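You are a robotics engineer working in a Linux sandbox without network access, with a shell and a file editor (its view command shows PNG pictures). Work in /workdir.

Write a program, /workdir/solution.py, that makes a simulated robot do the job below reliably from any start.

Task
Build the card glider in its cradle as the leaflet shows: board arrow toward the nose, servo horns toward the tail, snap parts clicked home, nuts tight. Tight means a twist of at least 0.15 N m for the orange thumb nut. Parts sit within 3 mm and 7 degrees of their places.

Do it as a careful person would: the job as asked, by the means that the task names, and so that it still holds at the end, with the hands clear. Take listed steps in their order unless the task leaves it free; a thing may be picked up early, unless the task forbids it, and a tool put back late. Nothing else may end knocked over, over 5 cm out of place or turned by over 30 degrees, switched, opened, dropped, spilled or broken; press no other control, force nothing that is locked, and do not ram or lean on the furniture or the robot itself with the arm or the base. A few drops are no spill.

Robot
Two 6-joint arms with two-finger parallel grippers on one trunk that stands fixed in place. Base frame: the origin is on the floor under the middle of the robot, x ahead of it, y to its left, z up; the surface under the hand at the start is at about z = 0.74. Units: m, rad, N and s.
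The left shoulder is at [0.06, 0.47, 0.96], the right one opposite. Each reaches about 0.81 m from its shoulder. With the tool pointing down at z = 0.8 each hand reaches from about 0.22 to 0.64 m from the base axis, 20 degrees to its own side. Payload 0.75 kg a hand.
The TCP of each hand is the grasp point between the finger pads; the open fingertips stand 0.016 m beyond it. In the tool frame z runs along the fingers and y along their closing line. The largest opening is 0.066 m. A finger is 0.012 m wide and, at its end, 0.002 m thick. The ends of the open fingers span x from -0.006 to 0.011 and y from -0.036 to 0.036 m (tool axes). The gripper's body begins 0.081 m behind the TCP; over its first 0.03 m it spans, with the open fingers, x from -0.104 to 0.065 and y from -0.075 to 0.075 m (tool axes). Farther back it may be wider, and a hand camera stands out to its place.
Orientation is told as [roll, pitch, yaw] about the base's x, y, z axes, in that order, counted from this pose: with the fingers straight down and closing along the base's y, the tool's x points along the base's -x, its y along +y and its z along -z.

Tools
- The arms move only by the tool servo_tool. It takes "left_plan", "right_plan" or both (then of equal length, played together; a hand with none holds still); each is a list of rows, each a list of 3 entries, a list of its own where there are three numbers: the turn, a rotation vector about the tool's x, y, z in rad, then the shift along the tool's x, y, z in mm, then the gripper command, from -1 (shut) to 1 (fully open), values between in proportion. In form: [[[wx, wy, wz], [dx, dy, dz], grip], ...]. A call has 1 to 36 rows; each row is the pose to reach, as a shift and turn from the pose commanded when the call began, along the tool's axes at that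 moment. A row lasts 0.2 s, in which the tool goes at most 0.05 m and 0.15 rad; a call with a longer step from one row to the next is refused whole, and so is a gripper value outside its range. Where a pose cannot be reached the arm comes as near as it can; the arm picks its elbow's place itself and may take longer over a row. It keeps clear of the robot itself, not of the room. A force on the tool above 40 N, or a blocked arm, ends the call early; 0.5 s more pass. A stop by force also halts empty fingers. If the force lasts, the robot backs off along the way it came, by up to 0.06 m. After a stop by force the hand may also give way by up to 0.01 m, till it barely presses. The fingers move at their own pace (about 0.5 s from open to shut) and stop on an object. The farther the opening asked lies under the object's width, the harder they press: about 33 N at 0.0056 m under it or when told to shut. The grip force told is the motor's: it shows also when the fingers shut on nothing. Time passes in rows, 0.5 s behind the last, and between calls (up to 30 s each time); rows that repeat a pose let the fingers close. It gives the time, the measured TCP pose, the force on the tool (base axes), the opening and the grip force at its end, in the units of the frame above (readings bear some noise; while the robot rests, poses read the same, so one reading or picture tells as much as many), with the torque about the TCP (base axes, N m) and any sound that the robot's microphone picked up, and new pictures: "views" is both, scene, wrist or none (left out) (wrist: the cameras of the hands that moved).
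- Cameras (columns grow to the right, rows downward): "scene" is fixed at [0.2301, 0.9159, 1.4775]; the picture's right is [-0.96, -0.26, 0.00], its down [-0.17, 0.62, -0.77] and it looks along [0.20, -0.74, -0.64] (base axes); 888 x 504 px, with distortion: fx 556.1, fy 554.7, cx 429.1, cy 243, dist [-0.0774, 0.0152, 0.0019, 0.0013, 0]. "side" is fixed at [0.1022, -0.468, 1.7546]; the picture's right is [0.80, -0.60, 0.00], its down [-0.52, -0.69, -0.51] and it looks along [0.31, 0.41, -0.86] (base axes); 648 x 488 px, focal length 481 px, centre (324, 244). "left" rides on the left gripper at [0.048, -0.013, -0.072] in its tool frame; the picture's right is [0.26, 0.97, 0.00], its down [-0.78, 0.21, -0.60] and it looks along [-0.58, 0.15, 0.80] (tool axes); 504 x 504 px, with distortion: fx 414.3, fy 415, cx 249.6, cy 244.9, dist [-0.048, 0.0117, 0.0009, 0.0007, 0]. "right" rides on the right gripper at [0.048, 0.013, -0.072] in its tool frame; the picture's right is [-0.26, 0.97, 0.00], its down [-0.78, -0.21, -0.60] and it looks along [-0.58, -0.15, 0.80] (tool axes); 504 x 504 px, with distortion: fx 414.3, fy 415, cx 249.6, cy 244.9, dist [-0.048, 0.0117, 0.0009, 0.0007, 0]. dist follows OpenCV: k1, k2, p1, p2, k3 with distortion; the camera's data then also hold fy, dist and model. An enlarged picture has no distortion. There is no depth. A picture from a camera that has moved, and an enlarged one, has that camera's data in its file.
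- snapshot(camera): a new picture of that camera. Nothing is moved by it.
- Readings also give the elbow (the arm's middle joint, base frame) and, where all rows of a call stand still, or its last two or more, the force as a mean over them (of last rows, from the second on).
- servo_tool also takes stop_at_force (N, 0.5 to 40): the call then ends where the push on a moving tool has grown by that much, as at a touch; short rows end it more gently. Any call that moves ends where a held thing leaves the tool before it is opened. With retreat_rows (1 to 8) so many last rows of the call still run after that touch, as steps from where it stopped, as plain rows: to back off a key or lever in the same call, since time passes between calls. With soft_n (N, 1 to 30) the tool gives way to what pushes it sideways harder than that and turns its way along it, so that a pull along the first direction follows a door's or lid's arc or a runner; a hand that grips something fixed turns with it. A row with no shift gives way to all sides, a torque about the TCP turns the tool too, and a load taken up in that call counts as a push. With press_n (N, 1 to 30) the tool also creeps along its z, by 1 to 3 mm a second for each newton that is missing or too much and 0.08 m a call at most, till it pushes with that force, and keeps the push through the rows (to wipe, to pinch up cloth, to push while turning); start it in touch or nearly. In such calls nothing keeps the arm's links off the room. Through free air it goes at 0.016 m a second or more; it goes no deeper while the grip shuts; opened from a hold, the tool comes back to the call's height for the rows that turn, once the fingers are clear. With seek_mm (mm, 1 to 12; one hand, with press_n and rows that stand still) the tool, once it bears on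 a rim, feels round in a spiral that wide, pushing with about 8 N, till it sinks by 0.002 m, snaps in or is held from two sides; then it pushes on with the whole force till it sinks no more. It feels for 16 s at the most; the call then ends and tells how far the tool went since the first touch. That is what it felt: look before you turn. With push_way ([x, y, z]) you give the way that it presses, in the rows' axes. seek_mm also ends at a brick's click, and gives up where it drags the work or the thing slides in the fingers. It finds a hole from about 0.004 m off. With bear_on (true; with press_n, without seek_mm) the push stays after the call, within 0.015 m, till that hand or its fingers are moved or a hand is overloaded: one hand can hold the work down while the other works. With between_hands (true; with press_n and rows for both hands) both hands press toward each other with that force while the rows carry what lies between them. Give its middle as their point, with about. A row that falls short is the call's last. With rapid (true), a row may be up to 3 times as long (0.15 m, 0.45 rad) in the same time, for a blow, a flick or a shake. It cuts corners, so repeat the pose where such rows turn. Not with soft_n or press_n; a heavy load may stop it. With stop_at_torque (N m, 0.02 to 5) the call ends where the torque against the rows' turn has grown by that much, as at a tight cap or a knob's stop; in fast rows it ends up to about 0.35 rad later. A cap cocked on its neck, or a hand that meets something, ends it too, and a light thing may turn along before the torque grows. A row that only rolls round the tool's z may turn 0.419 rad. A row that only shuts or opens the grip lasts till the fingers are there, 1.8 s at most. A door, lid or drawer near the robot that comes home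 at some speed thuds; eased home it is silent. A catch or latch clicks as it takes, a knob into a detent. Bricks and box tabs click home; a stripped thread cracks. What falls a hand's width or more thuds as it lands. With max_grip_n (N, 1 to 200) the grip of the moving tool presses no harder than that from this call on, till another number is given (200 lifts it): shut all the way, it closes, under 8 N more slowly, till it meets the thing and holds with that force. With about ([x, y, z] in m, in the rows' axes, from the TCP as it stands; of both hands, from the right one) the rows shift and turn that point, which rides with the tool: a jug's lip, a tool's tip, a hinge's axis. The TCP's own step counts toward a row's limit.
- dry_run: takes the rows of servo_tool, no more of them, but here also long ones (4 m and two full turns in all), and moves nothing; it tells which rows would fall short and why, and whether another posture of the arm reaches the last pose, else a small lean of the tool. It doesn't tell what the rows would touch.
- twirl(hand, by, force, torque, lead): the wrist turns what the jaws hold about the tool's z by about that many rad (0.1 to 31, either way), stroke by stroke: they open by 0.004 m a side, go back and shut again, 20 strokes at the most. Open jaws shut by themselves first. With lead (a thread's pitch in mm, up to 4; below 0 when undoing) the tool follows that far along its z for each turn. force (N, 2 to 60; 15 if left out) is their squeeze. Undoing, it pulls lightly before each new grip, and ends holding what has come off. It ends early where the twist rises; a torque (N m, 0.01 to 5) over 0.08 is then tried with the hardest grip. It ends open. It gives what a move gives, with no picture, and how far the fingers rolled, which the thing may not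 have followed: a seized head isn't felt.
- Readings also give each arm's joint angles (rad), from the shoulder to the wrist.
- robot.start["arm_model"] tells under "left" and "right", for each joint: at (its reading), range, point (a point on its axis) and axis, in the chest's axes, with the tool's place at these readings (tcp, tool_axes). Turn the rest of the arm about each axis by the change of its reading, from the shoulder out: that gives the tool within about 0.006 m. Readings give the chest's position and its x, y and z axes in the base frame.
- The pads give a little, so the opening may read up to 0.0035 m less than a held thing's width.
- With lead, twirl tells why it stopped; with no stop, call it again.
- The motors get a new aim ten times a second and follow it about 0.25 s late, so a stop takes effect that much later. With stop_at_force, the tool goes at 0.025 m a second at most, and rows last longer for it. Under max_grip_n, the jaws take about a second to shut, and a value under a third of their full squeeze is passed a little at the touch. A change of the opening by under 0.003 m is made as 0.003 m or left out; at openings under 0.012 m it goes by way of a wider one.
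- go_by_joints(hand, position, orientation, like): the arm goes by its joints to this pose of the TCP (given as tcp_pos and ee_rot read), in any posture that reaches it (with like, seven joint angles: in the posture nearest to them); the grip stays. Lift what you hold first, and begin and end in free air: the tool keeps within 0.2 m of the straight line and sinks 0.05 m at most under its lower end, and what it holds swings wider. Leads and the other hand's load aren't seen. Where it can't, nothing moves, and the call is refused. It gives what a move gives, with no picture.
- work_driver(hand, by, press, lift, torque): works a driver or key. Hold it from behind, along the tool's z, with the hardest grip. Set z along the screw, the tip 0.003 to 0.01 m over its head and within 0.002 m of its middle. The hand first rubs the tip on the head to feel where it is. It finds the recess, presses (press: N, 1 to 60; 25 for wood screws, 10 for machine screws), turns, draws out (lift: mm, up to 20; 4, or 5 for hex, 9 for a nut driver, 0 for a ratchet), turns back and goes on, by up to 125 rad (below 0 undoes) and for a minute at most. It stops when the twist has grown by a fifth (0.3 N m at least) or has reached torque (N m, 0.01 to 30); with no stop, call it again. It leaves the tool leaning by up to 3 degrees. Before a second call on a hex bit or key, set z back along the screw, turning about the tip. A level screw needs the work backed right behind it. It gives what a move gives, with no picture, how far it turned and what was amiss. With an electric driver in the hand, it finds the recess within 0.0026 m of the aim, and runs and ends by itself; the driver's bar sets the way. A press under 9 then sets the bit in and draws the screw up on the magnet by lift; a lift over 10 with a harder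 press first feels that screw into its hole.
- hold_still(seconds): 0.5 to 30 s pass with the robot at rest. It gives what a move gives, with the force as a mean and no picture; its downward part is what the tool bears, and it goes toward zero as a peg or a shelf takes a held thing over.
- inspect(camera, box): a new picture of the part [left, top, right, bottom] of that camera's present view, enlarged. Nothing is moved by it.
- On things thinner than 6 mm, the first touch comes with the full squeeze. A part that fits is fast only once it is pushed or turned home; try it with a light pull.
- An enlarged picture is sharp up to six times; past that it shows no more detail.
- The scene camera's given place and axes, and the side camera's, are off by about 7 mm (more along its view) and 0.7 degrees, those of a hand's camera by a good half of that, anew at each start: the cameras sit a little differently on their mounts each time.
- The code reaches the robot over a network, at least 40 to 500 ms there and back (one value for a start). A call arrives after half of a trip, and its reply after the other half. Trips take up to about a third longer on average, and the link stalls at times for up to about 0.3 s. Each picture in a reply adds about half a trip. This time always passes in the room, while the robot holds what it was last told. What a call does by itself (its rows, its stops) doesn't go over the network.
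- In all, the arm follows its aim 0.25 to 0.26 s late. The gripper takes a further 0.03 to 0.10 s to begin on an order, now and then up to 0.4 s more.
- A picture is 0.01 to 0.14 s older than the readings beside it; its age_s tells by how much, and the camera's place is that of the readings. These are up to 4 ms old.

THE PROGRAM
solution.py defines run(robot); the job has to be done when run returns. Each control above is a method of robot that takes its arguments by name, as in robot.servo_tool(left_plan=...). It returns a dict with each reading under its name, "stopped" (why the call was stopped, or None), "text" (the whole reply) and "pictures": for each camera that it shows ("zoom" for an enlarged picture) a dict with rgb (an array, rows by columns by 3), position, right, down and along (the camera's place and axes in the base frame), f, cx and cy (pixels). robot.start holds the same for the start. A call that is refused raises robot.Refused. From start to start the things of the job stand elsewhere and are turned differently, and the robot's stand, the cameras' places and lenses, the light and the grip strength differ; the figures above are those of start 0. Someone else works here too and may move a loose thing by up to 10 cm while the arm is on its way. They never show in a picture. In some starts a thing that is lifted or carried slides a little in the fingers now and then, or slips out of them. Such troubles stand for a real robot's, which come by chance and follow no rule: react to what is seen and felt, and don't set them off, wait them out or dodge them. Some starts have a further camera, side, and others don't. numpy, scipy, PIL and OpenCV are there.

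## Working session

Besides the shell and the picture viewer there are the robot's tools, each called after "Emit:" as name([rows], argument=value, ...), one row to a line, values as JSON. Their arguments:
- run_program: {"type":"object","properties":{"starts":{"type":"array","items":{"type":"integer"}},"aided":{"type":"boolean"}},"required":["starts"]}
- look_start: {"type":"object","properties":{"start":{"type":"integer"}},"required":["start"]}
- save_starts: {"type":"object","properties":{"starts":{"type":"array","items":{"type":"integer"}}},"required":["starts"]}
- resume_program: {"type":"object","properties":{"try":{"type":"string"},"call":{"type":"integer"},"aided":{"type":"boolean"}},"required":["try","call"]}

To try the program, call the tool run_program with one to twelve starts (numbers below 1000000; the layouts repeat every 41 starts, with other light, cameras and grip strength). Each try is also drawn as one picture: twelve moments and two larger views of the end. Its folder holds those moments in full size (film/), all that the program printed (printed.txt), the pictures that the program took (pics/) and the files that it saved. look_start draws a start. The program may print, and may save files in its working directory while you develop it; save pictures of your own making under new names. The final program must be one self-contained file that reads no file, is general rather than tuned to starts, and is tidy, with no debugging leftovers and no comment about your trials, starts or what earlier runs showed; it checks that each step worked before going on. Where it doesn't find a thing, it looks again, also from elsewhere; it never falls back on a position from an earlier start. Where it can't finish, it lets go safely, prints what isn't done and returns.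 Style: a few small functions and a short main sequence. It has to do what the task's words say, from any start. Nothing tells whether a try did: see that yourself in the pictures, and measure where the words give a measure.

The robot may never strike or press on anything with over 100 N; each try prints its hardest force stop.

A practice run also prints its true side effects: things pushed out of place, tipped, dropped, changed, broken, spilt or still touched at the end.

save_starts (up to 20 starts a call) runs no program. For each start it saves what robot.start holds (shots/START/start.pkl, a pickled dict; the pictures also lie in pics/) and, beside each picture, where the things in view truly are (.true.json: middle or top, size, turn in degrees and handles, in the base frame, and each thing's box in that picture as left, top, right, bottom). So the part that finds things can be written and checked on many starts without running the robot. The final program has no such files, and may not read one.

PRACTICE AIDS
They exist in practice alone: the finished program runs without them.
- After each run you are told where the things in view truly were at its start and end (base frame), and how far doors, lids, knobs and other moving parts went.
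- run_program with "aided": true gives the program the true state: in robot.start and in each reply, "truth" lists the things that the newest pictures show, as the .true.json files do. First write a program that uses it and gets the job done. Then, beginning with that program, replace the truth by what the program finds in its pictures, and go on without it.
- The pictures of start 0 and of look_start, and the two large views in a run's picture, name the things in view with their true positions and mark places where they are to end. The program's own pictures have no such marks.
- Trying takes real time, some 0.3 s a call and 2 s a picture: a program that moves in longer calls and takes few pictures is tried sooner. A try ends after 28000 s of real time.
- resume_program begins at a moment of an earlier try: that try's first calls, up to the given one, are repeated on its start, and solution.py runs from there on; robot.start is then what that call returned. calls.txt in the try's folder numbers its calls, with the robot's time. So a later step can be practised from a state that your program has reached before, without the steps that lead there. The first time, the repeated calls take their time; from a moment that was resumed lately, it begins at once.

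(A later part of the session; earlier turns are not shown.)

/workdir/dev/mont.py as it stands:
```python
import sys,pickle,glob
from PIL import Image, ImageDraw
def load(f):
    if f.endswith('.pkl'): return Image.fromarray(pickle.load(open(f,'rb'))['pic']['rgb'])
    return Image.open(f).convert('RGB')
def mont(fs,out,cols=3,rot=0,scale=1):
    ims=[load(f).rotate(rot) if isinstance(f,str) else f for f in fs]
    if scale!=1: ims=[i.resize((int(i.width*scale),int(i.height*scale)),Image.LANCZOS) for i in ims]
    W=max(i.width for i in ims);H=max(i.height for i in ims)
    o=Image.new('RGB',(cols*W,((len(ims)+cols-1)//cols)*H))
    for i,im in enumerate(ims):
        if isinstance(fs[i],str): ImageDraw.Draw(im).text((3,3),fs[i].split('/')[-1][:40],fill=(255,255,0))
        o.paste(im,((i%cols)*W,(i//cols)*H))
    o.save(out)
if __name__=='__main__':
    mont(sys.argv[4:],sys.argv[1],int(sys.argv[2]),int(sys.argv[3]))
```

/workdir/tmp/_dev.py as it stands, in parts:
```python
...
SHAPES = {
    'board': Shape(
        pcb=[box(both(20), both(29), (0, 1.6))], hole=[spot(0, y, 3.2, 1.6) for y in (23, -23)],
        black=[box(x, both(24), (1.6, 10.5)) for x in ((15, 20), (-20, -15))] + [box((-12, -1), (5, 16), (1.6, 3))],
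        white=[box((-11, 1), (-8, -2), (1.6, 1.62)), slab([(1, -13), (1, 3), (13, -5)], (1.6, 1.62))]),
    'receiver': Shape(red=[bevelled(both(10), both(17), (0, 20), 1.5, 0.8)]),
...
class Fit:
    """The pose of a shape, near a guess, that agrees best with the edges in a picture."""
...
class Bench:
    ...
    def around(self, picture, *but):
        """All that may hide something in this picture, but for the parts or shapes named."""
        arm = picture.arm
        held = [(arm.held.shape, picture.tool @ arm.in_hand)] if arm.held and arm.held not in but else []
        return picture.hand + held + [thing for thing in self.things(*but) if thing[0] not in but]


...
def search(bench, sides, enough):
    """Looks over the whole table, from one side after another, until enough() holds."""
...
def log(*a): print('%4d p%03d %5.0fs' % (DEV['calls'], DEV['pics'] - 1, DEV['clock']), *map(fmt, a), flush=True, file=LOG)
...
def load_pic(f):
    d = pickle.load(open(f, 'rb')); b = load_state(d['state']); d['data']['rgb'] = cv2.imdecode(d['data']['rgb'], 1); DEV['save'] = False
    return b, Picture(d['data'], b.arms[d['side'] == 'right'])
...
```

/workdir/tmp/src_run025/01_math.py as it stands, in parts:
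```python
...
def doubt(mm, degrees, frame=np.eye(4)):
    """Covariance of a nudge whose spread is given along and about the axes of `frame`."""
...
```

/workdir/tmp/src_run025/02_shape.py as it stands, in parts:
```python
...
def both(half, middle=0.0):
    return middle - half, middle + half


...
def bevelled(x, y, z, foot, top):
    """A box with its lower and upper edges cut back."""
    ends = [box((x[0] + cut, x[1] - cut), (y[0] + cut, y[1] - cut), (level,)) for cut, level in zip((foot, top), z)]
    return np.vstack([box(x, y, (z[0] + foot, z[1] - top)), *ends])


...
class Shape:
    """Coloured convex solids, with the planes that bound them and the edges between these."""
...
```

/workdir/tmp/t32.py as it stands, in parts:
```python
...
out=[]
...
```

```bash
cd /workdir; cat > tmp/t46.py <<'E'
import re,glob,sys,numpy as np,collections
S=collections.defaultdict(list); wig=collections.Counter()
for f in sorted(glob.glob(f'/workdir/runs/{sys.argv[1]}_start*/log.txt')):
    st=f.split('/')[-2][9:]; kind=None; push=None; held={}; nw=0
    for l in open(f):
        w=l.split(); 
        if len(w)<4: continue
        if m:=re.search(r'HEIGHT (.*) (\S+)$',l): kind=m.group(1); S['height',kind].append((float(m.group(2)),st)); S['wiggles',kind].append((nw,st)); nw=0; push=0
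        elif 'wiggle' in l: nw+=1
        elif m:=re.search(r'   push (\d+)',l): push=int(m.group(1))
        elif m:=re.search(r'FINAL (.*?) (\d\.\d\d) (\d\.\d\d)',l):
            S['final',m.group(1)].append((float(m.group(2)),st)); S['off-home',m.group(1)].append((round(float(m.group(3))-float(m.group(2)),2),st))
            if push: S['push',m.group(1)].append((push,st))
        elif m:=re.search(r' held (.*?) (\d\.\d\d) ',l): held[w[1]]=(m.group(1),float(m.group(2)))
        elif m:=re.search(r'closely (.*?) (\d\.\d\d) ',l): S['closely',m.group(1)].append((float(m.group(2)),st))
        elif m:=re.search(r' base (\d\.\d\d) ',l): S['base',''].append((float(m.group(1)),st))
        elif m:=re.search(r' shut (\S+) (\d+)',l): S['shut',m.group(2)].append((round(float(m.group(1))-float(m.group(2)),1),st))
        elif m:=re.search(r'swing .* room (\S+) wanted',l): S['room',''].append((float(m.group(1)),st))
        elif m:=re.search(r'fingers \w+ (\S+)',l): S['fingers',''].append((float(m.group(1)),st))
        elif m:=re.search(r'leaflet (\S+)',l): S['leaflet',''].append((float(m.group(1)),st))
    for k,v in held.values(): S['held',k].append((v,st))
for k in sorted(S):
    v=sorted(S[k]); f=lambda x:'%g@%s'%x
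    if k[0]=='wiggles' and v[-1][0]==0: continue
    print(*k,len(v),'|',*map(f,v[:2]),'.. %g ..'%v[len(v)//2][0],*map(f,v[-3:]))
E
timeout 60 python tmp/t46.py 025
```

```text
base  588 | 0@11 0.38@13 .. 0.71 .. 0.95@1 0.95@10 0.95@11
closely battery 19 | 0.54@5 0.6@4 .. 0.7 .. 0.75@0 0.77@8 0.8@8
closely board 17 | 0.7@10 0.7@5 .. 0.76 .. 0.79@7 0.81@0 0.81@6
closely boom 18 | 0.79@11 0.79@4 .. 0.88 .. 0.91@0 0.91@3 0.92@0
closely fin 23 | 0.66@0 0.67@5 .. 0.75 .. 0.84@9 0.85@6 0.86@13
closely hatch 11 | 0.55@4 0.56@9 .. 0.61 .. 0.63@1 0.63@11 0.63@5
closely left wing 21 | 0.79@3 0.83@3 .. 0.86 .. 0.9@1 0.9@4 0.91@6
closely nose 13 | 0.77@10 0.79@11 .. 0.83 .. 0.84@5 0.84@9 0.85@1
closely nut 25 | 0@10 0.54@10 .. 0.64 .. 0.68@10 0.68@8 0.71@6
closely receiver 21 | 0@7 0@7 .. 0.62 .. 0.72@6 0.72@9 0.76@1
closely right wing 12 | 0.83@3 0.83@5 .. 0.87 .. 0.9@1 0.9@4 0.91@6
closely servo 52 | 0.61@5 0.64@13 .. 0.71 .. 0.74@8 0.75@10 0.78@11
closely tailplane 11 | 0.83@4 0.86@13 .. 0.87 .. 0.88@6 0.89@10 0.89@11
final battery 11 | 0.33@3 0.43@8 .. 0.58 .. 0.62@10 0.65@13 0.66@4
final board 12 | 0.7@5 0.72@10 .. 0.78 .. 0.82@0 0.83@1 0.84@4
final boom 11 | 0.82@11 0.83@4 .. 0.92 .. 0.94@9 0.95@3 0.95@6
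final fin 11 | 0.33@0 0.56@5 .. 0.59 .. 0.62@11 0.64@1 0.7@10
final hatch 11 | 0.34@9 0.35@8 .. 0.41 .. 0.46@6 0.47@11 0.48@13
final left wing 11 | 0.78@10 0.79@6 .. 0.85 .. 0.87@11 0.89@13 0.91@0
final nose 11 | 0.61@0 0.65@1 .. 0.69 .. 0.69@6 0.7@11 0.73@8
final nut 22 | 0.67@4 0.7@1 .. 0.74 .. 0.78@8 0.79@0 0.79@8
final receiver 12 | 0.47@4 0.49@13 .. 0.6 .. 0.62@9 0.63@6 0.65@3
final right wing 11 | 0.74@3 0.77@5 .. 0.82 .. 0.85@4 0.86@1 0.87@10
final servo 44 | 0.46@8 0.48@9 .. 0.55 .. 0.63@6 0.63@6 0.65@4
final tailplane 11 | 0.76@4 0.77@13 .. 0.82 .. 0.83@10 0.84@0 0.84@11
fingers  24 | 0.68@4 0.69@0 .. 0.77 .. 0.8@3 0.8@5 0.82@13
height battery 11 | -0.66@0 -0.45@3 .. 0.4 .. 0.9@6 1.06@9 1.15@13
height board 12 | 1.07@1 1.07@10 .. 1.18 .. 1.3@7 1.34@9 1.35@0
height boom 13 | 1.06@6 1.1@0 .. 1.58 .. 1.74@8 1.81@5 1.98@4
height fin 11 | 0.37@0 0.56@11 .. 1.49 .. 2.31@3 2.34@8 2.38@4
height hatch 12 | 0.59@6 0.62@11 .. 1.11 .. 1.74@1 2.08@10 2.08@6
height left wing 11 | 0.06@10 0.4@5 .. 0.82 .. 1.14@11 1.14@6 1.22@13
height nose 11 | 1.27@10 1.36@1 .. 1.68 .. 1.76@0 1.87@5 2.21@11
height nut 22 | 6.38@11 6.53@9 .. 7.04 .. 8.04@6 8.13@10 8.13@5
height receiver 12 | -0.31@4 -0.11@10 .. 0.73 .. 1.04@3 1.05@8 1.85@6
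height right wing 11 | -0.25@11 0.39@13 .. 0.63 .. 0.72@1 0.91@3 1.06@9
height servo 44 | -0.63@3 -0.32@4 .. 0.23 .. 1.13@5 2.66@8 2.7@4
height tailplane 11 | -0.12@9 -0.01@10 .. 0.68 .. 1.07@13 1.17@5 1.19@1
held battery 37 | 0.43@4 0.45@8 .. 0.62 .. 0.74@10 0.75@8 0.77@8
held board 41 | 0.64@8 0.65@4 .. 0.71 .. 0.79@0 0.79@1 0.79@13
held boom 46 | 0.51@5 0.52@5 .. 0.85 .. 0.89@3 0.9@13 0.92@13
held fin 45 | 0.45@0 0.46@4 .. 0.58 .. 0.69@0 0.7@3 0.74@9
held hatch 36 | 0.38@0 0.41@6 .. 0.47 .. 0.57@11 0.6@11 0.62@11
held left wing 42 | 0.63@1 0.64@1 .. 0.77 .. 0.85@13 0.86@4 0.86@5
held nose 34 | 0.71@10 0.72@3 .. 0.78 .. 0.83@5 0.84@13 0.86@6
held nut 68 | 0.39@13 0.43@9 .. 0.69 .. 0.87@0 0.88@3 0.91@8
held receiver 37 | 0.51@4 0.53@4 .. 0.67 .. 0.79@3 0.79@6 0.81@6
held right wing 34 | 0.68@3 0.71@8 .. 0.79 .. 0.85@8 0.85@9 0.91@1
held servo 136 | 0.39@9 0.39@9 .. 0.5 .. 0.63@3 0.66@0 0.66@0
held tailplane 33 | 0.64@5 0.65@5 .. 0.71 .. 0.75@9 0.76@11 0.81@11
leaflet  13 | 0.48@9 0.63@1 .. 0.74 .. 0.76@3 0.77@10 0.77@13
off-home battery 11 | -0.01@5 0@0 .. 0.02 .. 0.02@6 0.02@9 0.06@8
off-home board 12 | -0.01@11 0@0 .. 0 .. 0@8 0@9 0.01@3
off-home boom 11 | 0@0 0@10 .. 0 .. 0.01@1 0.01@4 0.01@8
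off-home fin 11 | -0.02@10 -0.01@13 .. 0 .. 0.01@0 0.01@6 0.11@9
off-home hatch 11 | -0.02@1 -0.02@5 .. 0 .. 0.02@8 0.04@11 0.07@9
off-home left wing 11 | 0@0 0@1 .. 0 .. 0@6 0@8 0@9
off-home nose 11 | -0.02@6 -0.01@10 .. 0 .. 0@9 0.01@0 0.01@1
off-home nut 22 | -0.01@1 -0.01@4 .. 0 .. 0.01@13 0.01@3 0.01@5
off-home receiver 12 | -0.02@5 -0.02@8 .. 0.01 .. 0.03@0 0.04@11 0.09@4
off-home right wing 11 | 0@1 0@10 .. 0 .. 0.01@0 0.01@13 0.01@5
off-home servo 44 | -0.03@0 -0.01@1 .. 0 .. 0.01@5 0.01@8 0.04@8
off-home tailplane 11 | 0@0 0@1 .. 0 .. 0@6 0@8 0@9
push board 12 | 15@0 15@1 .. 15 .. 15@9 20@11 20@8
push boom 11 | 15@0 15@1 .. 15 .. 15@9 20@5 20@8
push fin 7 | 5@10 5@11 .. 10 .. 10@4 10@8 20@0
push hatch 11 | 15@0 15@13 .. 20 .. 20@6 20@8 20@9
push nose 11 | 20@0 20@1 .. 20 .. 20@8 20@9 24@10
room  1357 | 14.3@13 15.22@3 .. 37.42 .. 50@9 50@9 50@9
shut 12 8 | 0.9@10 0.9@4 .. 1 .. 1@5 1@6 1@8
shut 13 47 | -1.3@13 -1.3@13 .. -1 .. -0.7@9 -0.4@10 -0.1@4
shut 18 9 | -1.4@10 -1.3@6 .. -1.2 .. -1.2@5 -1.2@9 -1.1@1
shut 20 2 | -1.4@8 -1.3@13 .. -1.3 .. -1.4@8 -1.3@13
shut 22 18 | -1.3@10 -1.3@13 .. -1.2 .. -0.5@13 -0.5@3 0@8
shut 24 24 | -2.7@11 -2.7@9 .. -1.6 .. -1.1@1 -1.1@5 -1.1@8
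shut 28 14 | -1.4@10 -1.3@3 .. -1.2 .. -1.1@5 -1.1@5 -1@8
shut 30 14 | -1.1@10 -1.1@13 .. -1 .. -0.9@9 0.4@8 1@8
shut 34 11 | -1.3@3 -1.3@4 .. -1.1 .. -1@1 -1@4 0.7@6
shut 38 1 | -1.4@10 .. -1.4 .. -1.4@10
shut 40 16 | -1.4@13 -1.3@11 .. -1.3 .. -1.1@3 -1.1@5 -0.8@7
shut 44 17 | -1.1@10 -1.1@11 .. -1 .. -0.9@8 -0.8@3 -0.7@13
shut 48 1 | -1.2@13 .. -1.2 .. -1.2@13
shut 56 11 | -1.3@11 -1.3@5 .. -1.1 .. -1.1@9 -1@1 -1@13
shut 59 1 | -0.9@13 .. -0.9 .. -0.9@13
shut 60 32 | -1.3@3 -1.3@3 .. -1.1 .. -1@1 -1@1 -0.9@9
wiggles boom 13 | 0@0 0@10 .. 0 .. 0@9 1@1 2@8
wiggles hatch 12 | 0@0 0@1 .. 0 .. 1@6 2@9 3@6
```

```bash
cd /workdir; for s in 1 8 5; do echo "== $s"; awk '/CHECKPOINT boom/,/CHECKPOINT servo/' runs/025_start$s/log.txt | grep -E "PLAN|OFF|HEIGHT|push|heard|wiggle|FINAL" | cut -c1-170; done; echo == 6; awk '/CHECKPOINT hatch/,/CHECKPOINT nose/' runs/025_start6/log.txt | grep -E "PLAN|OFF|HEIGHT|push|heard|wiggle|FINAL|lower" | cut -c1-150; grep -n "'hatch'" -A4 src/03_kit.py; grep "FINAL battery" runs/025_start3/log.txt runs/025_start8/log.txt
```

```text
== 1
 192 p050   486s PLAN boom | left w28 o42 c0.0 lean 0 at [479. 445.] | left w28 o42 c0.3 lean 0 at [410. 185.]
 205 p054   518s OFF [0.68 -1.56 36.52 | -0.02 -0.11 -0.62]
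 207 p055   522s OFF [1.78 0.39 21.57 | -0.55 -1.91 -0.86]
 210 p055   530s    wiggle
 223 p055   556s HEIGHT boom 1.57
 224 p055   558s    push 5 [410.15 114.22 769.9 ] [2.7, -2.3, 11.9]
 225 p055   559s    push 10 [409.99 114.13 769.69] [1.3, -0.5, 14.0]
 226 p055   561s    >> servo_tool None heard: snap
 226 p055   561s    push 15 [409.94 114.47 768.57] [-5.5, 6.0, 19.5]
 231 p056   568s FINAL boom 0.91 0.92 [-0.04 -0.03 0.38 | -0.29 0.19 -0.06] [-0.25 -0.26 1.03 | -0.67 0.58 -0.01]
== 8
 250 p059   600s PLAN boom | left w22 o38 c4.2 lean 26 at [745. 446.] | left w22 o36 c7.7 lean 53 at [277. 499.] | left w28 o42 c0.9 lean 15 at [270. 499.] | left w28 o42
 276 p063   658s PLAN boom | left w28 o42 c1.1 lean 15 at [270. 499.] | left w28 o42 c0.9 lean 15 at [462. 227.]
 292 p067   692s OFF [2.41 -1.93 40.09 | -0.38 -0.11 -0.31]
 294 p068   696s OFF [1.36 -1.69 24.55 | -0.26 -0.20 -0.26]
 297 p068   703s    wiggle
 301 p068   715s    wiggle
 314 p068   740s HEIGHT boom 1.74
 315 p068   741s    push 5 [460.77 157.75 769.81] [-3.9, 4.9, 8.1]
 316 p068   743s    push 10 [460.79 157.75 769.67] [9.6, -8.1, 13.7]
 317 p068   745s    push 15 [460.61 157.84 769.31] [1.2, 0.1, 18.0]
 318 p068   746s    >> servo_tool None heard: snap
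 318 p068   746s    push 20 [460.85 157.89 768.38] [-2.7, 5.0, 21.1]
 323 p069   753s FINAL boom 0.90 0.91 [-0.02 -0.44 0.26 | -0.37 0.05 0.25] [-0.17 -0.67 0.83 | -0.84 0.43 0.29]
== 5
 219 p056   524s PLAN boom | left w28 o42 c0.0 lean 0 at [446. 412.] | left w28 o42 c0.3 lean 0 at [414. 179.]
 231 p060   550s OFF [-3.22 -2.80 38.06 | -0.53 -0.26 -0.57]
 233 p061   555s OFF [-11.15 0.83 20.61 | 0.97 0.84 0.13]
 245 p061   576s HEIGHT boom 1.81
 246 p061   577s    push 5 [414.56 109.92 770.86] [-3.1, 2.7, 5.9]
 247 p061   579s    push 10 [414.2  110.49 770.17] [-5.7, 5.0, 11.4]
 248 p061   580s    push 15 [414.33 110.57 770.06] [2.4, -1.9, 18.1]
 249 p061   582s    >> servo_tool None heard: snap
 249 p061   582s    push 20 [414.41 110.03 769.34] [3.6, -2.2, 23.0]
 254 p062   588s FINAL boom 0.90 0.90 [0.09 0.29 0.06 | -0.51 0.21 -0.26] [-0.02 0.14 0.41 | -0.82 0.40 -0.24]
== 6
1303 p139  2839s PLAN hatch | left w12 o26 c0.4 lean 23 at [668. 356.] | left w12 o26 c1.1 lean 23 at [463.  12.]
1319 p143  2875s OFF [-0.16 -3.31 28.52 | -0.08 -0.67 -0.77]
1321 p144  2880s OFF [0.11 0.54 12.19 | 0.32 0.15 -0.07]
1321 p144  2880s    lower [0.54 -0.10 12.19 | 0.15 -0.32 -0.07] lead -6 [-11.0, 13.0, 2.7]
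1322 p144  2884s    lower [1.06 -0.70 9.09 | 0.15 -0.37 0.07] lead -7 [-14.0, 13.9, 0.0]
1323 p144  2886s    lower [1.04 -0.70 8.19 | 0.15 -0.32 0.04] lead -5 [-9.9, 10.2, 2.1]
1324 p144  2887s    lower [0.59 -1.23 8.19 | 0.09 -0.21 0.06] lead -6 [-9.0, 8.3, 1.9]
1325 p144  2889s    lower [0.59 -1.23 8.09 | 0.09 -0.21 0.06] lead -6 [-8.0, 7.4, 1.3]
1326 p144  2890s    lower [-0.67 0.30 7.69 | 0.57 0.30 0.21] lead -8 [-14.5, 14.7, 1.5]
1327 p144  2892s    lower [-0.43 0.05 7.59 | 0.46 0.24 0.12] lead -6 [-13.1, 13.6, 3.0]
1328 p144  2893s    lower [0.69 -1.18 7.29 | 0.20 -0.21 -0.28] lead -5 [2.9, -2.9, 5.3]
1329 p144  2895s    lower [0.26 -1.31 6.99 | 0.13 0.06 -0.05] lead -6 [-5.4, 4.8, 2.4]
1330 p144  2896s    lower [-0.22 -1.41 6.98 | 0.12 0.22 0.23] lead -5 [-6.5, 6.2, 1.7]
1331 p144  2898s    lower [-0.12 -1.41 6.98 | 0.12 0.22 0.23] lead -6 [-2.6, 2.3, 4.4]
1332 p144  2900s    lower [-0.30 -1.10 7.09 | 0.35 0.18 0.14] lead -6 [-9.4, 8.3, 2.0]
1333 p144  2901s    lower [-0.30 -1.00 7.09 | 0.35 0.18 0.14] lead -6 [-5.1, 5.5, 3.0]
1334 p144  2903s    lower [-0.20 -1.00 6.99 | 0.35 0.18 0.08] lead -7 [-6.0, 4.9, 2.9]
1335 p144  2904s    lower [-0.20 -1.00 6.89 | 0.35 0.18 0.08] lead -7 [5.7, -5.5, 3.8]
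1336 p144  2906s    lower [-0.15 -0.45 6.29 | 0.47 0.07 -0.10] lead -7 [8.8, -8.3, 2.8]
1337 p144  2907s    lower [-0.25 -0.35 6.19 | 0.47 0.07 -0.10] lead -4 [2.7, -3.1, 4.1]
1338 p144  2909s    lower [-0.15 -0.25 6.09 | 0.47 0.07 -0.10] lead -1 [1.2, -2.7, 3.5]
1339 p144  2910s    lower [-0.15 -0.25 5.89 | 0.47 0.07 -0.22] lead 0 [2.7, -2.6, 5.2]
1340 p144  2912s    lower [0.25 -0.15 5.19 | 0.47 0.07 -0.33] lead 0 [-12.6, 11.2, 3.3]
1341 p144  2914s    lower [0.30 -0.18 5.19 | 0.41 0.18 -0.43] lead 2 [-9.9, 8.7, 5.7]
1342 p144  2915s    lower [0.40 -0.17 5.09 | 0.41 0.18 -0.43] lead 4 [-9.0, 8.7, 7.2]
1343 p144  2917s    lower [0.56 -0.17 4.99 | 0.41 0.07 -0.39] lead 4 [-9.2, 8.6, 7.2]
1344 p144  2918s    lower [0.89 0.88 3.39 | 0.52 0.18 -0.26] lead 2 [-5.4, 6.1, 6.1]
1345 p144  2920s    lower [0.89 0.85 2.88 | 0.45 0.39 -0.11] lead 3 [-2.7, 3.4, 8.8]
1345 p144  2920s    wiggle
1346 p144  2927s    lower [1.47 -0.13 2.57 | 0.05 0.42 0.32] lead 3 [10.0, -8.2, 8.7]
1347 p144  2929s    lower [1.37 -0.13 2.67 | 0.05 0.42 0.32] lead 1 [8.0, -7.5, 7.3]
1348 p144  2930s    lower [1.37 -0.13 2.67 | 0.05 0.42 0.32] lead 1 [8.4, -7.0, 6.6]
1349 p144  2932s    lower [0.46 0.79 2.78 | 0.32 0.66 -0.05] lead 2 [-0.8, 1.2, 6.5]
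1350 p144  2934s    lower [0.46 0.79 2.68 | 0.32 0.66 -0.05] lead 4 [0.4, -0.3, 8.0]
1350 p144  2934s    wiggle
1351 p144  2941s    lower [1.41 -0.08 2.58 | 0.18 0.16 -0.26] lead 5 [-0.5, 0.1, 6.3]
1352 p144  2943s    lower [1.41 -0.08 2.58 | 0.18 0.16 -0.26] lead 7 [4.3, -3.1, 9.1]
1353 p144  2944s    lower [0.62 0.50 2.88 | 0.33 0.55 -0.01] lead 5 [-10.0, 9.6, 6.8]
1354 p144  2946s    lower [0.52 0.50 2.78 | 0.33 0.55 -0.01] lead 5 [0.2, 0.4, 6.2]
1355 p144  2947s    lower [0.52 0.50 2.78 | 0.33 0.55 -0.01] lead 7 [0.8, 0.7, 8.1]
1355 p144  2947s    wiggle
1356 p144  2955s    lower [1.12 -0.10 2.08 | 0.33 0.55 -0.18] lead 2 [9.9, -8.1, 10.3]
1356 p144  2955s HEIGHT hatch 2.08
1357 p144  2956s    push 5 [463.71  11.67 790.19] [-4.3, 3.3, 6.3]
1358 p144  2958s    push 10 [463.71  11.98 790.1 ] [7.9, -8.9, 11.3]
1359 p144  2960s    push 15 [463.6   12.63 790.21] [10.7, -11.5, 17.7]
1360 p144  2962s    push 20 [463.67  12.87 790.12] [7.7, -7.9, 22.1]
1361 p144  2964s    push 24 [463.69  13.01 790.04] [7.9, -9.9, 25.3]
1362 p144  2965s    push 27 [463.82  13.07 789.94] [16.5, -15.8, 29.1]
1363 p144  2966s    push 30 [463.87  13.38 789.78] [8.6, -9.6, 31.2]
1365 p145  2969s OFF [0.93 0.53 3.03 | 0.13 -0.76 0.06]
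1367 p146  2975s OFF [-1.52 -1.34 7.92 | 0.37 0.07 0.44]
1369 p147  2980s OFF [-2.38 -0.07 11.50 | 0.22 -0.80 -0.85]
1369 p147  2980s    lower [-0.08 2.38 11.50 | -0.80 -0.22 -0.85] lead -4 [-14.5, 13.4, 0.9]
1370 p147  2985s    lower [1.20 1.19 11.40 | -1.02 -0.39 -0.51] lead -1 [-4.7, 4.0, 4.1]
1371 p147  2986s    lower [0.75 0.49 8.30 | -1.02 -0.29 -0.14] lead -1 [-3.4, 4.7, 3.5]
1372 p147  2988s    lower [0.16 0.80 4.79 | -0.80 -0.11 -0.08] lead -4 [-8.7, 9.3, 2.8]
1373 p147  2989s    lower [0.29 0.70 4.59 | -0.80 -0.17 -0.06] lead -2 [-12.2, 11.8, 3.0]
1374 p147  2991s    lower [1.10 0.05 4.59 | -0.90 -0.39 -0.11] lead -1 [-11.5, 13.3, 4.0]
1375 p147  2992s    lower [1.29 -0.04 4.39 | -0.90 -0.39 0.01] lead 1 [-5.9, 6.9, 6.1]
1376 p147  2994s    lower [1.29 -0.04 4.39 | -0.90 -0.39 0.01] lead 3 [-4.1, 5.5, 7.4]
1377 p147  2996s    lower [1.24 0.11 4.30 | -0.79 -0.28 0.09] lead 2 [-8.8, 11.0, 6.0]
1378 p147  2997s    lower [1.11 0.06 4.19 | -0.91 -0.23 0.24] lead 5 [-12.9, 14.8, 6.2]
1379 p147  2999s    lower [1.21 0.06 4.09 | -0.91 -0.23 0.24] lead 7 [-12.4, 12.9, 8.2]
1380 p147  3000s    lower [1.31 0.06 4.09 | -0.91 -0.23 0.24] lead 7 [1.4, 2.4, 8.8]
1380 p147  3000s    wiggle
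1381 p147  3008s    lower [1.30 0.69 0.59 | -0.63 0.00 0.28] lead -1 [-2.0, 3.6, 6.4]
1381 p147  3008s HEIGHT hatch 0.59
1382 p147  3010s    push 5 [463.11  13.27 788.39] [-6.8, 6.6, 6.0]
1383 p147  3011s    push 10 [463.14  13.4  788.19] [11.0, -11.3, 13.6]
1384 p147  3013s    push 15 [463.18  13.61 787.9 ] [11.1, -11.0, 18.7]
1385 p147  3015s    >> servo_tool None heard: snap
1385 p147  3015s    push 20 [463.22  13.87 787.3 ] [-0.6, 0.4, 20.0]
1390 p148  3022s FINAL hatch 0.46 0.46 [-1.07 -0.35 0.21 | -0.16 -0.66 0.16] [-0.57 -0.12 1.66 | -0.25 0.72 0.00]
52:    'hatch': Shape(
53-        glass=[*mirrored(hatch_rim([(85, 42), (-85, 42)])), *[hatch_rim([(x, 42), (x, -42)]) for x in (85, -85)],
54-               box(both(78.6), both(35.6), (0, 0.05))],
55-        grey=[*mirrored(box(both(70), (35.6, 38.6), (0, 5))),
56-              *[box(both(1.5, x), both(30), (0, 5)) for x in (80.1, -80.1)]],
--
92:    ('nut', (33, 58, 53)), ('nut', (33, -58, 53)), ('hatch', (0, 0, 48)), ('nose', (115, 0, 29))]
93-
94-
95-def shadow(steps):
96-    """The room between the parts of these steps and the table."""
runs/025_start3/log.txt: 152 p041   387s FINAL battery 0.33 0.35 [0.04 -0.74 0.49 | -1.72 -0.76 -0.86] [-0.01 -0.70 0.67 | -2.75 -0.69 -1.04]
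runs/025_start8/log.txt: 247 p058   592s FINAL battery 0.43 0.49 [-0.24 -0.52 0.55 | -0.71 0.70 -0.16] [0.57 0.23 2.66 | 0.39 -1.47 -0.02]
```

```bash
cd /workdir; grep -c "HEIGHT boom" runs/025_*/log.txt | grep -v ":1"; for s in $(grep -c "HEIGHT boom" runs/025_*/log.txt | grep -E ":[2-9]" | cut -d: -f1); do awk '/CHECKPOINT boom/,/CHECKPOINT servo/' $s | grep -E "PLAN|OFF|HEIGHT|push|heard|wiggle|FINAL" | cut -c1-170; done; sed -n 20,78p src/03_kit.py; dev/m 3 504 runs/025_start3/ov/p041_final* runs/025_start4/ov/p038_final* runs/025_start6/ov/p145_held*
```

```text
runs/025_start13/log.txt:2
runs/025_start7/log.txt:0
runs/025_start9/log.txt:2
 220 p055   578s PLAN boom | left w22 o36 c0.3 lean 7 at [271. 325.] | left w22 o36 c7.4 lean 49 at [377. 383.] | left w28 o42 c0.0 lean nan at [370. 379.] | left w28 o42
 240 p059   626s PLAN boom | left w28 o42 c0.0 lean 0 at [379. 386.] | left w28 o42 c0.3 lean 0 at [419. 182.]
 257 p063   657s OFF [-1.45 -1.48 39.32 | -0.60 0.00 -0.22]
 259 p064   661s OFF [-2.79 0.73 20.02 | -0.58 -0.09 -0.07]
 273 p064   684s HEIGHT boom 1.65
 274 p064   686s    push 5 [420.51 112.65 770.48] [-0.7, 0.2, 6.6]
 275 p064   687s    push 10 [419.83 113.21 769.94] [-5.3, 6.4, 11.0]
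 276 p064   689s    push 15 [419.94 113.92 769.34] [1.7, -0.9, 15.0]
 277 p064   691s    push 20 [419.84 114.39 769.15] [0.1, 1.0, 19.5]
 278 p064   692s    push 24 [419.75 114.29 769.05] [4.8, -5.3, 27.4]
 279 p064   694s    push 27 [419.77 114.38 768.96] [5.5, -5.7, 28.4]
 280 p064   695s    push 30 [419.77 114.48 768.96] [5.4, -6.2, 32.7]
 282 p065   697s OFF [-0.45 0.58 1.82 | -0.11 0.27 -0.27]
 284 p066   702s OFF [0.18 -0.22 17.85 | -0.26 0.16 0.13]
 286 p067   707s OFF [-2.66 0.24 20.35 | -0.18 -0.04 0.16]
 304 p067   736s HEIGHT boom 1.45
 305 p067   737s    push 5 [420.18 112.66 770.44] [-1.6, 1.3, 6.9]
 306 p067   739s    push 10 [419.84 113.09 770.13] [-4.5, 4.7, 9.7]
 307 p067   741s    >> servo_tool None heard: snap
 307 p067   741s    push 15 [419.49 113.49 769.01] [3.2, -1.1, 16.8]
 312 p068   748s FINAL boom 0.93 0.93 [0.04 0.25 0.31 | -0.45 0.26 -0.32] [-0.11 0.07 0.75 | -0.83 0.50 -0.29]
 177 p051   433s PLAN boom | left w28 o42 c0.0 lean 0 at [486. 515.] | left w28 o42 c0.3 lean 0 at [455. 286.]
 188 p055   459s OFF [-0.69 0.60 36.52 | -0.17 0.19 -0.23]
 190 p056   463s OFF [-3.28 0.79 17.86 | 0.03 -0.04 -0.03]
 206 p056   487s HEIGHT boom 1.30
 207 p056   488s    push 5 [456.54 215.95 770.2 ] [-0.6, 0.4, 5.4]
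 208 p056   490s    push 10 [456.54 216.05 769.8 ] [1.7, -1.3, 10.2]
 209 p056   491s    push 15 [456.5  216.52 768.6 ] [-1.3, 1.3, 14.7]
 210 p056   493s    push 20 [456.39 216.62 768.3 ] [4.6, -2.2, 21.7]
 211 p056   494s    push 24 [456.44 216.51 768.07] [6.7, -5.0, 26.0]
 212 p056   496s    push 27 [456.47 216.51 767.87] [11.2, -7.5, 29.9]
 213 p056   497s    push 30 [456.47 216.42 767.65] [12.9, -8.7, 32.2]
 215 p057   499s OFF [-0.06 0.67 1.25 | -0.11 0.08 -0.20]
 217 p058   504s OFF [0.07 0.02 17.62 | -0.27 0.05 -0.24]
 219 p059   508s OFF [-3.74 0.42 20.79 | -0.26 -0.00 0.28]
 239 p059   538s HEIGHT boom 1.58
 240 p059   539s    push 5 [456.17 216.08 770.27] [5.9, -3.0, 6.8]
 241 p059   540s    push 10 [456.02 216.49 769.46] [6.4, -4.5, 12.9]
 242 p059   542s    >> servo_tool None heard: snap
 242 p059   542s    push 15 [455.78 216.4  768.55] [8.8, -5.0, 17.0]
 247 p060   548s FINAL boom 0.94 0.94 [0.05 0.28 0.15 | -0.42 0.19 -0.23] [-0.06 0.14 0.51 | -0.72 0.40 -0.21]


def hatch_rim(ends):
    """One side of the clear lid, cut back so that the lip shows through it."""
    return np.vstack([slab(ends, (5, 7)), slab(ends - 3.4 * np.sign(ends), (5,))])


TAIL_CARD, TAIL_EDGE = card_panel((-32, 24, 11), (-32, -6, 75))
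SHAPES = {
    'board': Shape(
        pcb=[box(both(20), both(29), (0, 1.6))], hole=[spot(0, y, 3.2, 1.6) for y in (23, -23)],
        black=[box(x, both(24), (1.6, 10.5)) for x in ((15, 20), (-20, -15))] + [box((-12, -1), (5, 16), (1.6, 3))],
        white=[box((-11, 1), (-8, -2), (1.6, 1.62)), slab([(1, -13), (1, 3), (13, -5)], (1.6, 1.62))]),
    'receiver': Shape(red=[bevelled(both(10), both(17), (0, 20), 1.5, 0.8)]),
    'battery': Shape(blue=[bevelled(both(15), both(30), (0, 22), 1.5, 1.5)]),
    'boom': Shape(
        white=[box(both(84.5), both(14), (0, 22)), *[peg(x, 0, 3, 22, 44) for x in (-72.5, -46.5)]],
        hole=[*[box(both(14.4, x), both(6.9), both(0.01, 22)) for x in (-10.5, 33.5)],
              *[box(both(7.3, 69.5), both(7.3), both(0.01, z)) for z in (0, 22)]]),
    'servo': Shape(
        grey=[bevelled(both(14), both(6.5), (0, 27), 1, 0), box(both(19), both(6.5), (19, 21)),
              round_solid(-7.5, 0, (6.2, 27), (6.2, 31))],
        white=[round_solid(-7.5, 0, (3.6, 31), (3.6, 35)), box((-21, -7.5), both(2.5), (33, 34.5))],
        silver=[box(both(10), both(6.51), (5.5, 15.5))]),
    'tailplane': Shape(white=[box(both(22), both(11), (0, 10))], hole=[spot(x, 0, 3.5, 10) for x in (13, -13)],
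                       card=mirrored(TAIL_CARD), black=mirrored(TAIL_EDGE)),
    'fin': Shape(orange=[box(both(22), both(9), (0, 14))], hole=[spot(x, 0, 3.8, 0) for x in (13, -13)],
                 card=[np.vstack([box((-22, 22), both(1.5), (14,)), box((-26, -6), both(1.5), (72,))])]),
    'left wing': wing(1),
    'right wing': wing(-1),
    'nut': Shape(orange=[round_solid(0, 0, (12, 6), (12, 18), sides=20), round_solid(0, 0, (7, 0), (7, 6))],
                 hole=[spot(0, 0, 3.3, 18)]),
    'hatch': Shape(
        glass=[*mirrored(hatch_rim([(85, 42), (-85, 42)])), *[hatch_rim([(x, 42), (x, -42)]) for x in (85, -85)],
               box(both(78.6), both(35.6), (0, 0.05))],
        grey=[*mirrored(box(both(70), (35.6, 38.6), (0, 5))),
              *[box(both(1.5, x), both(30), (0, 5)) for x in (80.1, -80.1)]],
        black=[bevelled(both(22), both(6), (7, 23), 0, 0.8)]),
    'nose': Shape(orange=[np.vstack([nose_section(-29.5, 28, 0, 24, 4), nose_section(-4.5, 28, 0, 24, 4),
                                     nose_section(15.5, 19, 0.2, 19, 4), nose_section(29.5, 7, 2, 12, 3.5)])])}
HULL = Shape(
    white=[*walls(both(85), both(42), both(82), both(39), (22, 53)), box(both(85), both(42), (22, 24.5)),
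           *walls(both(18.4, 48), both(33.4), both(15.6, 48), both(30.6), (24.5, 31)),
           *walls(both(13.4, -54), both(20.4), both(10.6, -54), both(17.6), (24.5, 31)),
           *[box(both(14.5, x), both(14), (22, 29)) for x in (99.5, -99.5)],
           *[box(both(7, x), both(7), (29, 43.3)) for x in (101, -101)],
           *mirrored(box((-20, 12), (19.1, 26.9), (24.5, 33)), peg(-4, 23, 2.35, 33, 40.3),
                     box((-12, 48), (42, 72), (32.6, 43)), peg(0, 58, 3, 43, 57.3),
                     *walls((-64, -26), (42, 68), both(14.35, -45), both(6.85, 57), (29.5, 51.2)),
                     box((-64, -26), (42, 68), (29.5, 32)))],
    silver=mirrored(round_solid(33, 58, (3, 43), (3, 63.8), (2, 65.3))))
STAND = Shape(
    black=[solid * (end, 1, 1) for end in (1, -1)
           for solid in mirrored(box((85.3, 93), (31, 42), (8, 26.5)), box((68, 84), (42, 51), (8, 26.5)))],
    wood=[box((-262, 118), both(54), (0, 8)), box((-5, 35), both(150), (0, 8)), box((-83, 105), both(27), (8, 22)),
          box((-246, -207), both(12), (8, 29)), *mirrored(box((-5, 35), (132.3, 148), (8, 42.8)))])
CRADLE = Shape(**HULL.by_colour, **STAND.by_colour)
LEAFLET = Shape(paper=[np.vstack([box((0, 3), both(210), (4,)), box((152, 155), both(210), (268,))]),
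                       box((0, 190), both(210), (0, 4))])
```

View /workdir/tmp/a.png

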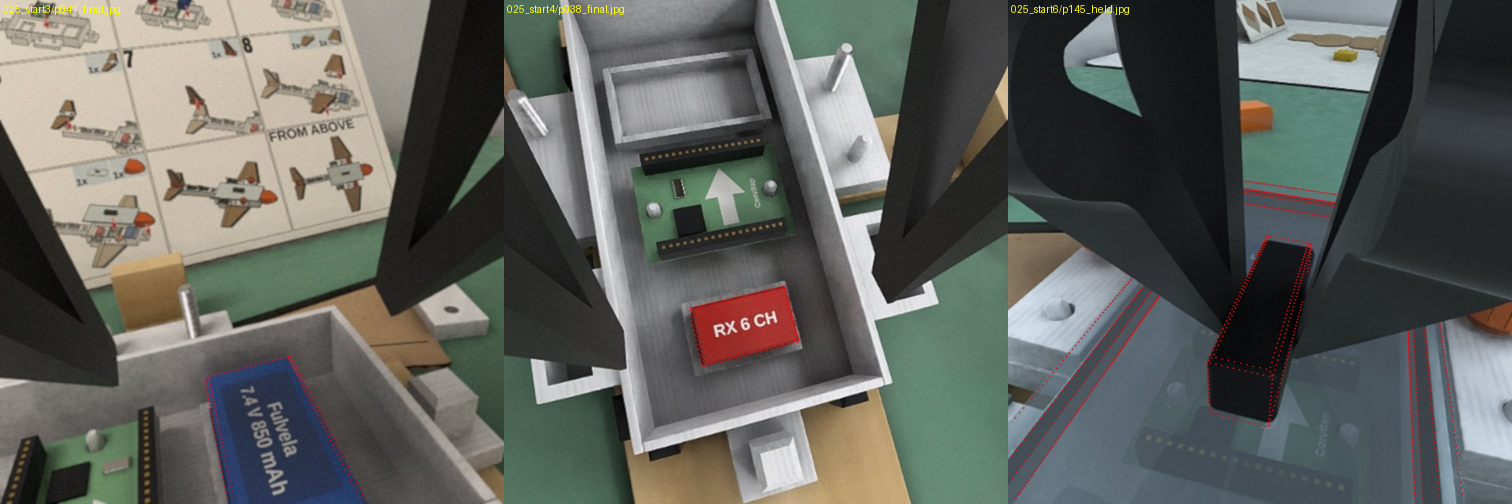

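```bash
cd /workdir; cat dev/build.py; head -20 src/01_math.py; grep -n "view(" src/*.py | grep -v "^src/07_move.py:.*def"; sed -n '/^def trace/,/^def clearance/p' src/02_shape.py; cat > tmp/t47.py <<'E'
from env import *
import re
for half in (6,6.5,7):
    sh=Shape(**{**SHAPES['hatch'].by_colour,'black':[bevelled(both(22), both(half), (7, 23), 0, 0.8)]}); out=[]
    for s in (0,1,3,4,5,6,8,9):
        run=f'/workdir/runs/025_start{s}'
        p=[l.split()[1] for l in open(run+'/log.txt') if 'closely hatch' in l][0]; n=int(p[1:])+2
        b,pic=load_pic(f'{run}/rec/p{n:03d}.pkl'); q=[x for x in b.loose if x.kind=='hatch'][0]
        h=Shape(black=sh.by_colour['black'])
        f=Fit(pic,h,q.where,doubt(2,1),b.around(pic,q),(14,7,4)); out.append(f.score)
    print(half,np.round(out,2),np.mean(out))
E
timeout 200 dev/py tmp/t47.py
```

```text
"""usage: build.py [devmain]  -> solution.py (final when no argument)"""
import sys,glob,re
def source(dev):
    s=''.join(open(f).read() for f in sorted(glob.glob('/workdir/src/*.py')))
    if not dev: s=''.join(l for l in s.splitlines(True) if not l.rstrip().endswith('#D'))
    return s
if __name__=='__main__':
    dev=len(sys.argv)>1
    s=source(dev)
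    if dev:
        s="import os\nfor _k in ('OMP_NUM_THREADS','OPENBLAS_NUM_THREADS'): os.environ[_k]='1'\n"+s+open('/workdir/dev/hooks.py').read()
        if sys.argv[1]!='-': s+=open(sys.argv[1]).read()
    open('/workdir/solution.py','w').write(s.rstrip()+'\n'); compile(s,'solution.py','exec'); print(len(s.splitlines()),'lines')
"""Builds the card glider: finds the kit with the hand cameras, then fits its parts in the leaflet's order."""
import itertools
from functools import cached_property, lru_cache

import cv2
import numpy as np
from numpy.linalg import inv, norm
from scipy.optimize import least_squares
from scipy.spatial import ConvexHull
from scipy.spatial.transform import Rotation

# ---------------------------------------------------------------- poses (mm, rad)

DEG = np.pi / 180
TABLE_Z, FAR = 740.0, 1e5


class Trouble(Exception):
    """A step did not work out."""

src/07_move.py:100:        picture = view(bench, arm, carry(bench.cradle, (-20, 0, 30)), distance, side * arm.sign, roll * arm.sign)
src/07_move.py:105:            sight_leaflet(bench, view(bench, arm, (660, 60, 800), 480, 35 * arm.sign))
src/07_move.py:115:        pictures.append(view(bench, arm, (x, (y if arm.sign > 0 else 20 - 0.88 * y), TABLE_Z), 400, side))
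src/09_work.py:70:    picture = view(bench, nearest_arm(bench, part.middle), part.middle, 170 + part.shape.radius, high=10)
src/11_main.py:30:                picture = view(bench, arm, place, 330, side)
def trace(things, eye, rays):
    """Distance, colour number and surface normal of what each ray meets among (shape, pose) pairs."""
    distance, colour = np.full(len(rays), FAR), np.zeros(len(rays), int)
    normal = np.tile((0.0, 0.0, 1.0), (len(rays), 1))
    for shape, where in things:
        reach, plane = shape.hit(carry(inv(where), eye), rays @ where[:3, :3])
        met = reach < distance
        distance[met], colour[met] = reach[met], shape.colours[plane[met]]
        normal[met] = shape.planes[plane[met], :3] @ where[:3, :3].T
    return distance, colour, normal


def clearance(things, points):
6 [0.44 0.46 0.3  0.36 0.52 0.32 0.24 0.37] 0.3750133
6.5 [0.41 0.55 0.39 0.39 0.58 0.43 0.26 0.46] 0.43605632
7 [0.47 0.45 0.43 0.44 0.56 0.5  0.3  0.51] 0.45808387
```

```bash
cd /workdir; cat > tmp/t47.py <<'E'
from env import *
import re
pics=[]
for s in (0,1,3,4,5,6,8,9,10,11):
    run=f'/workdir/runs/025_start{s}'
    p=[l.split()[1] for l in open(run+'/log.txt') if 'closely hatch' in l][0]
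    for k in (1,2):
        b,pic=load_pic(f'{run}/rec/p{int(p[1:])+k:03d}.pkl'); q=[x for x in b.loose if x.kind=='hatch'][0]; pics.append((pic,q.where,b.around(pic,q)))
for L,half,top,bev in [(22,6,23,.8),(22,7,23,.8),(22,7,23,0),(22,7,23,1.5),(21,7,23,.8),(23,7,23,.8),(22,7,22,.8),(22,7,24,.8),(22,7.5,23,.8)]:
    sh=Shape(**{**SHAPES['hatch'].by_colour,'black':[bevelled(both(L), both(half), (7, top), 0, bev)]})
    out=[Fit(pic,sh,w,doubt(2,1),o,(14,7,4)).score for pic,w,o in pics]
    print(L,half,top,bev,'%.3f'%np.mean(out))
E
timeout 400 dev/py tmp/t47.py
```

```text
22 6 23 0.8 0.435
22 7 23 0.8 0.445
22 7 23 0 0.452
22 7 23 1.5 0.444
21 7 23 0.8 0.445
23 7 23 0.8 0.436
22 7 22 0.8 0.450
22 7 24 0.8 0.439
22 7.5 23 0.8 0.436
```

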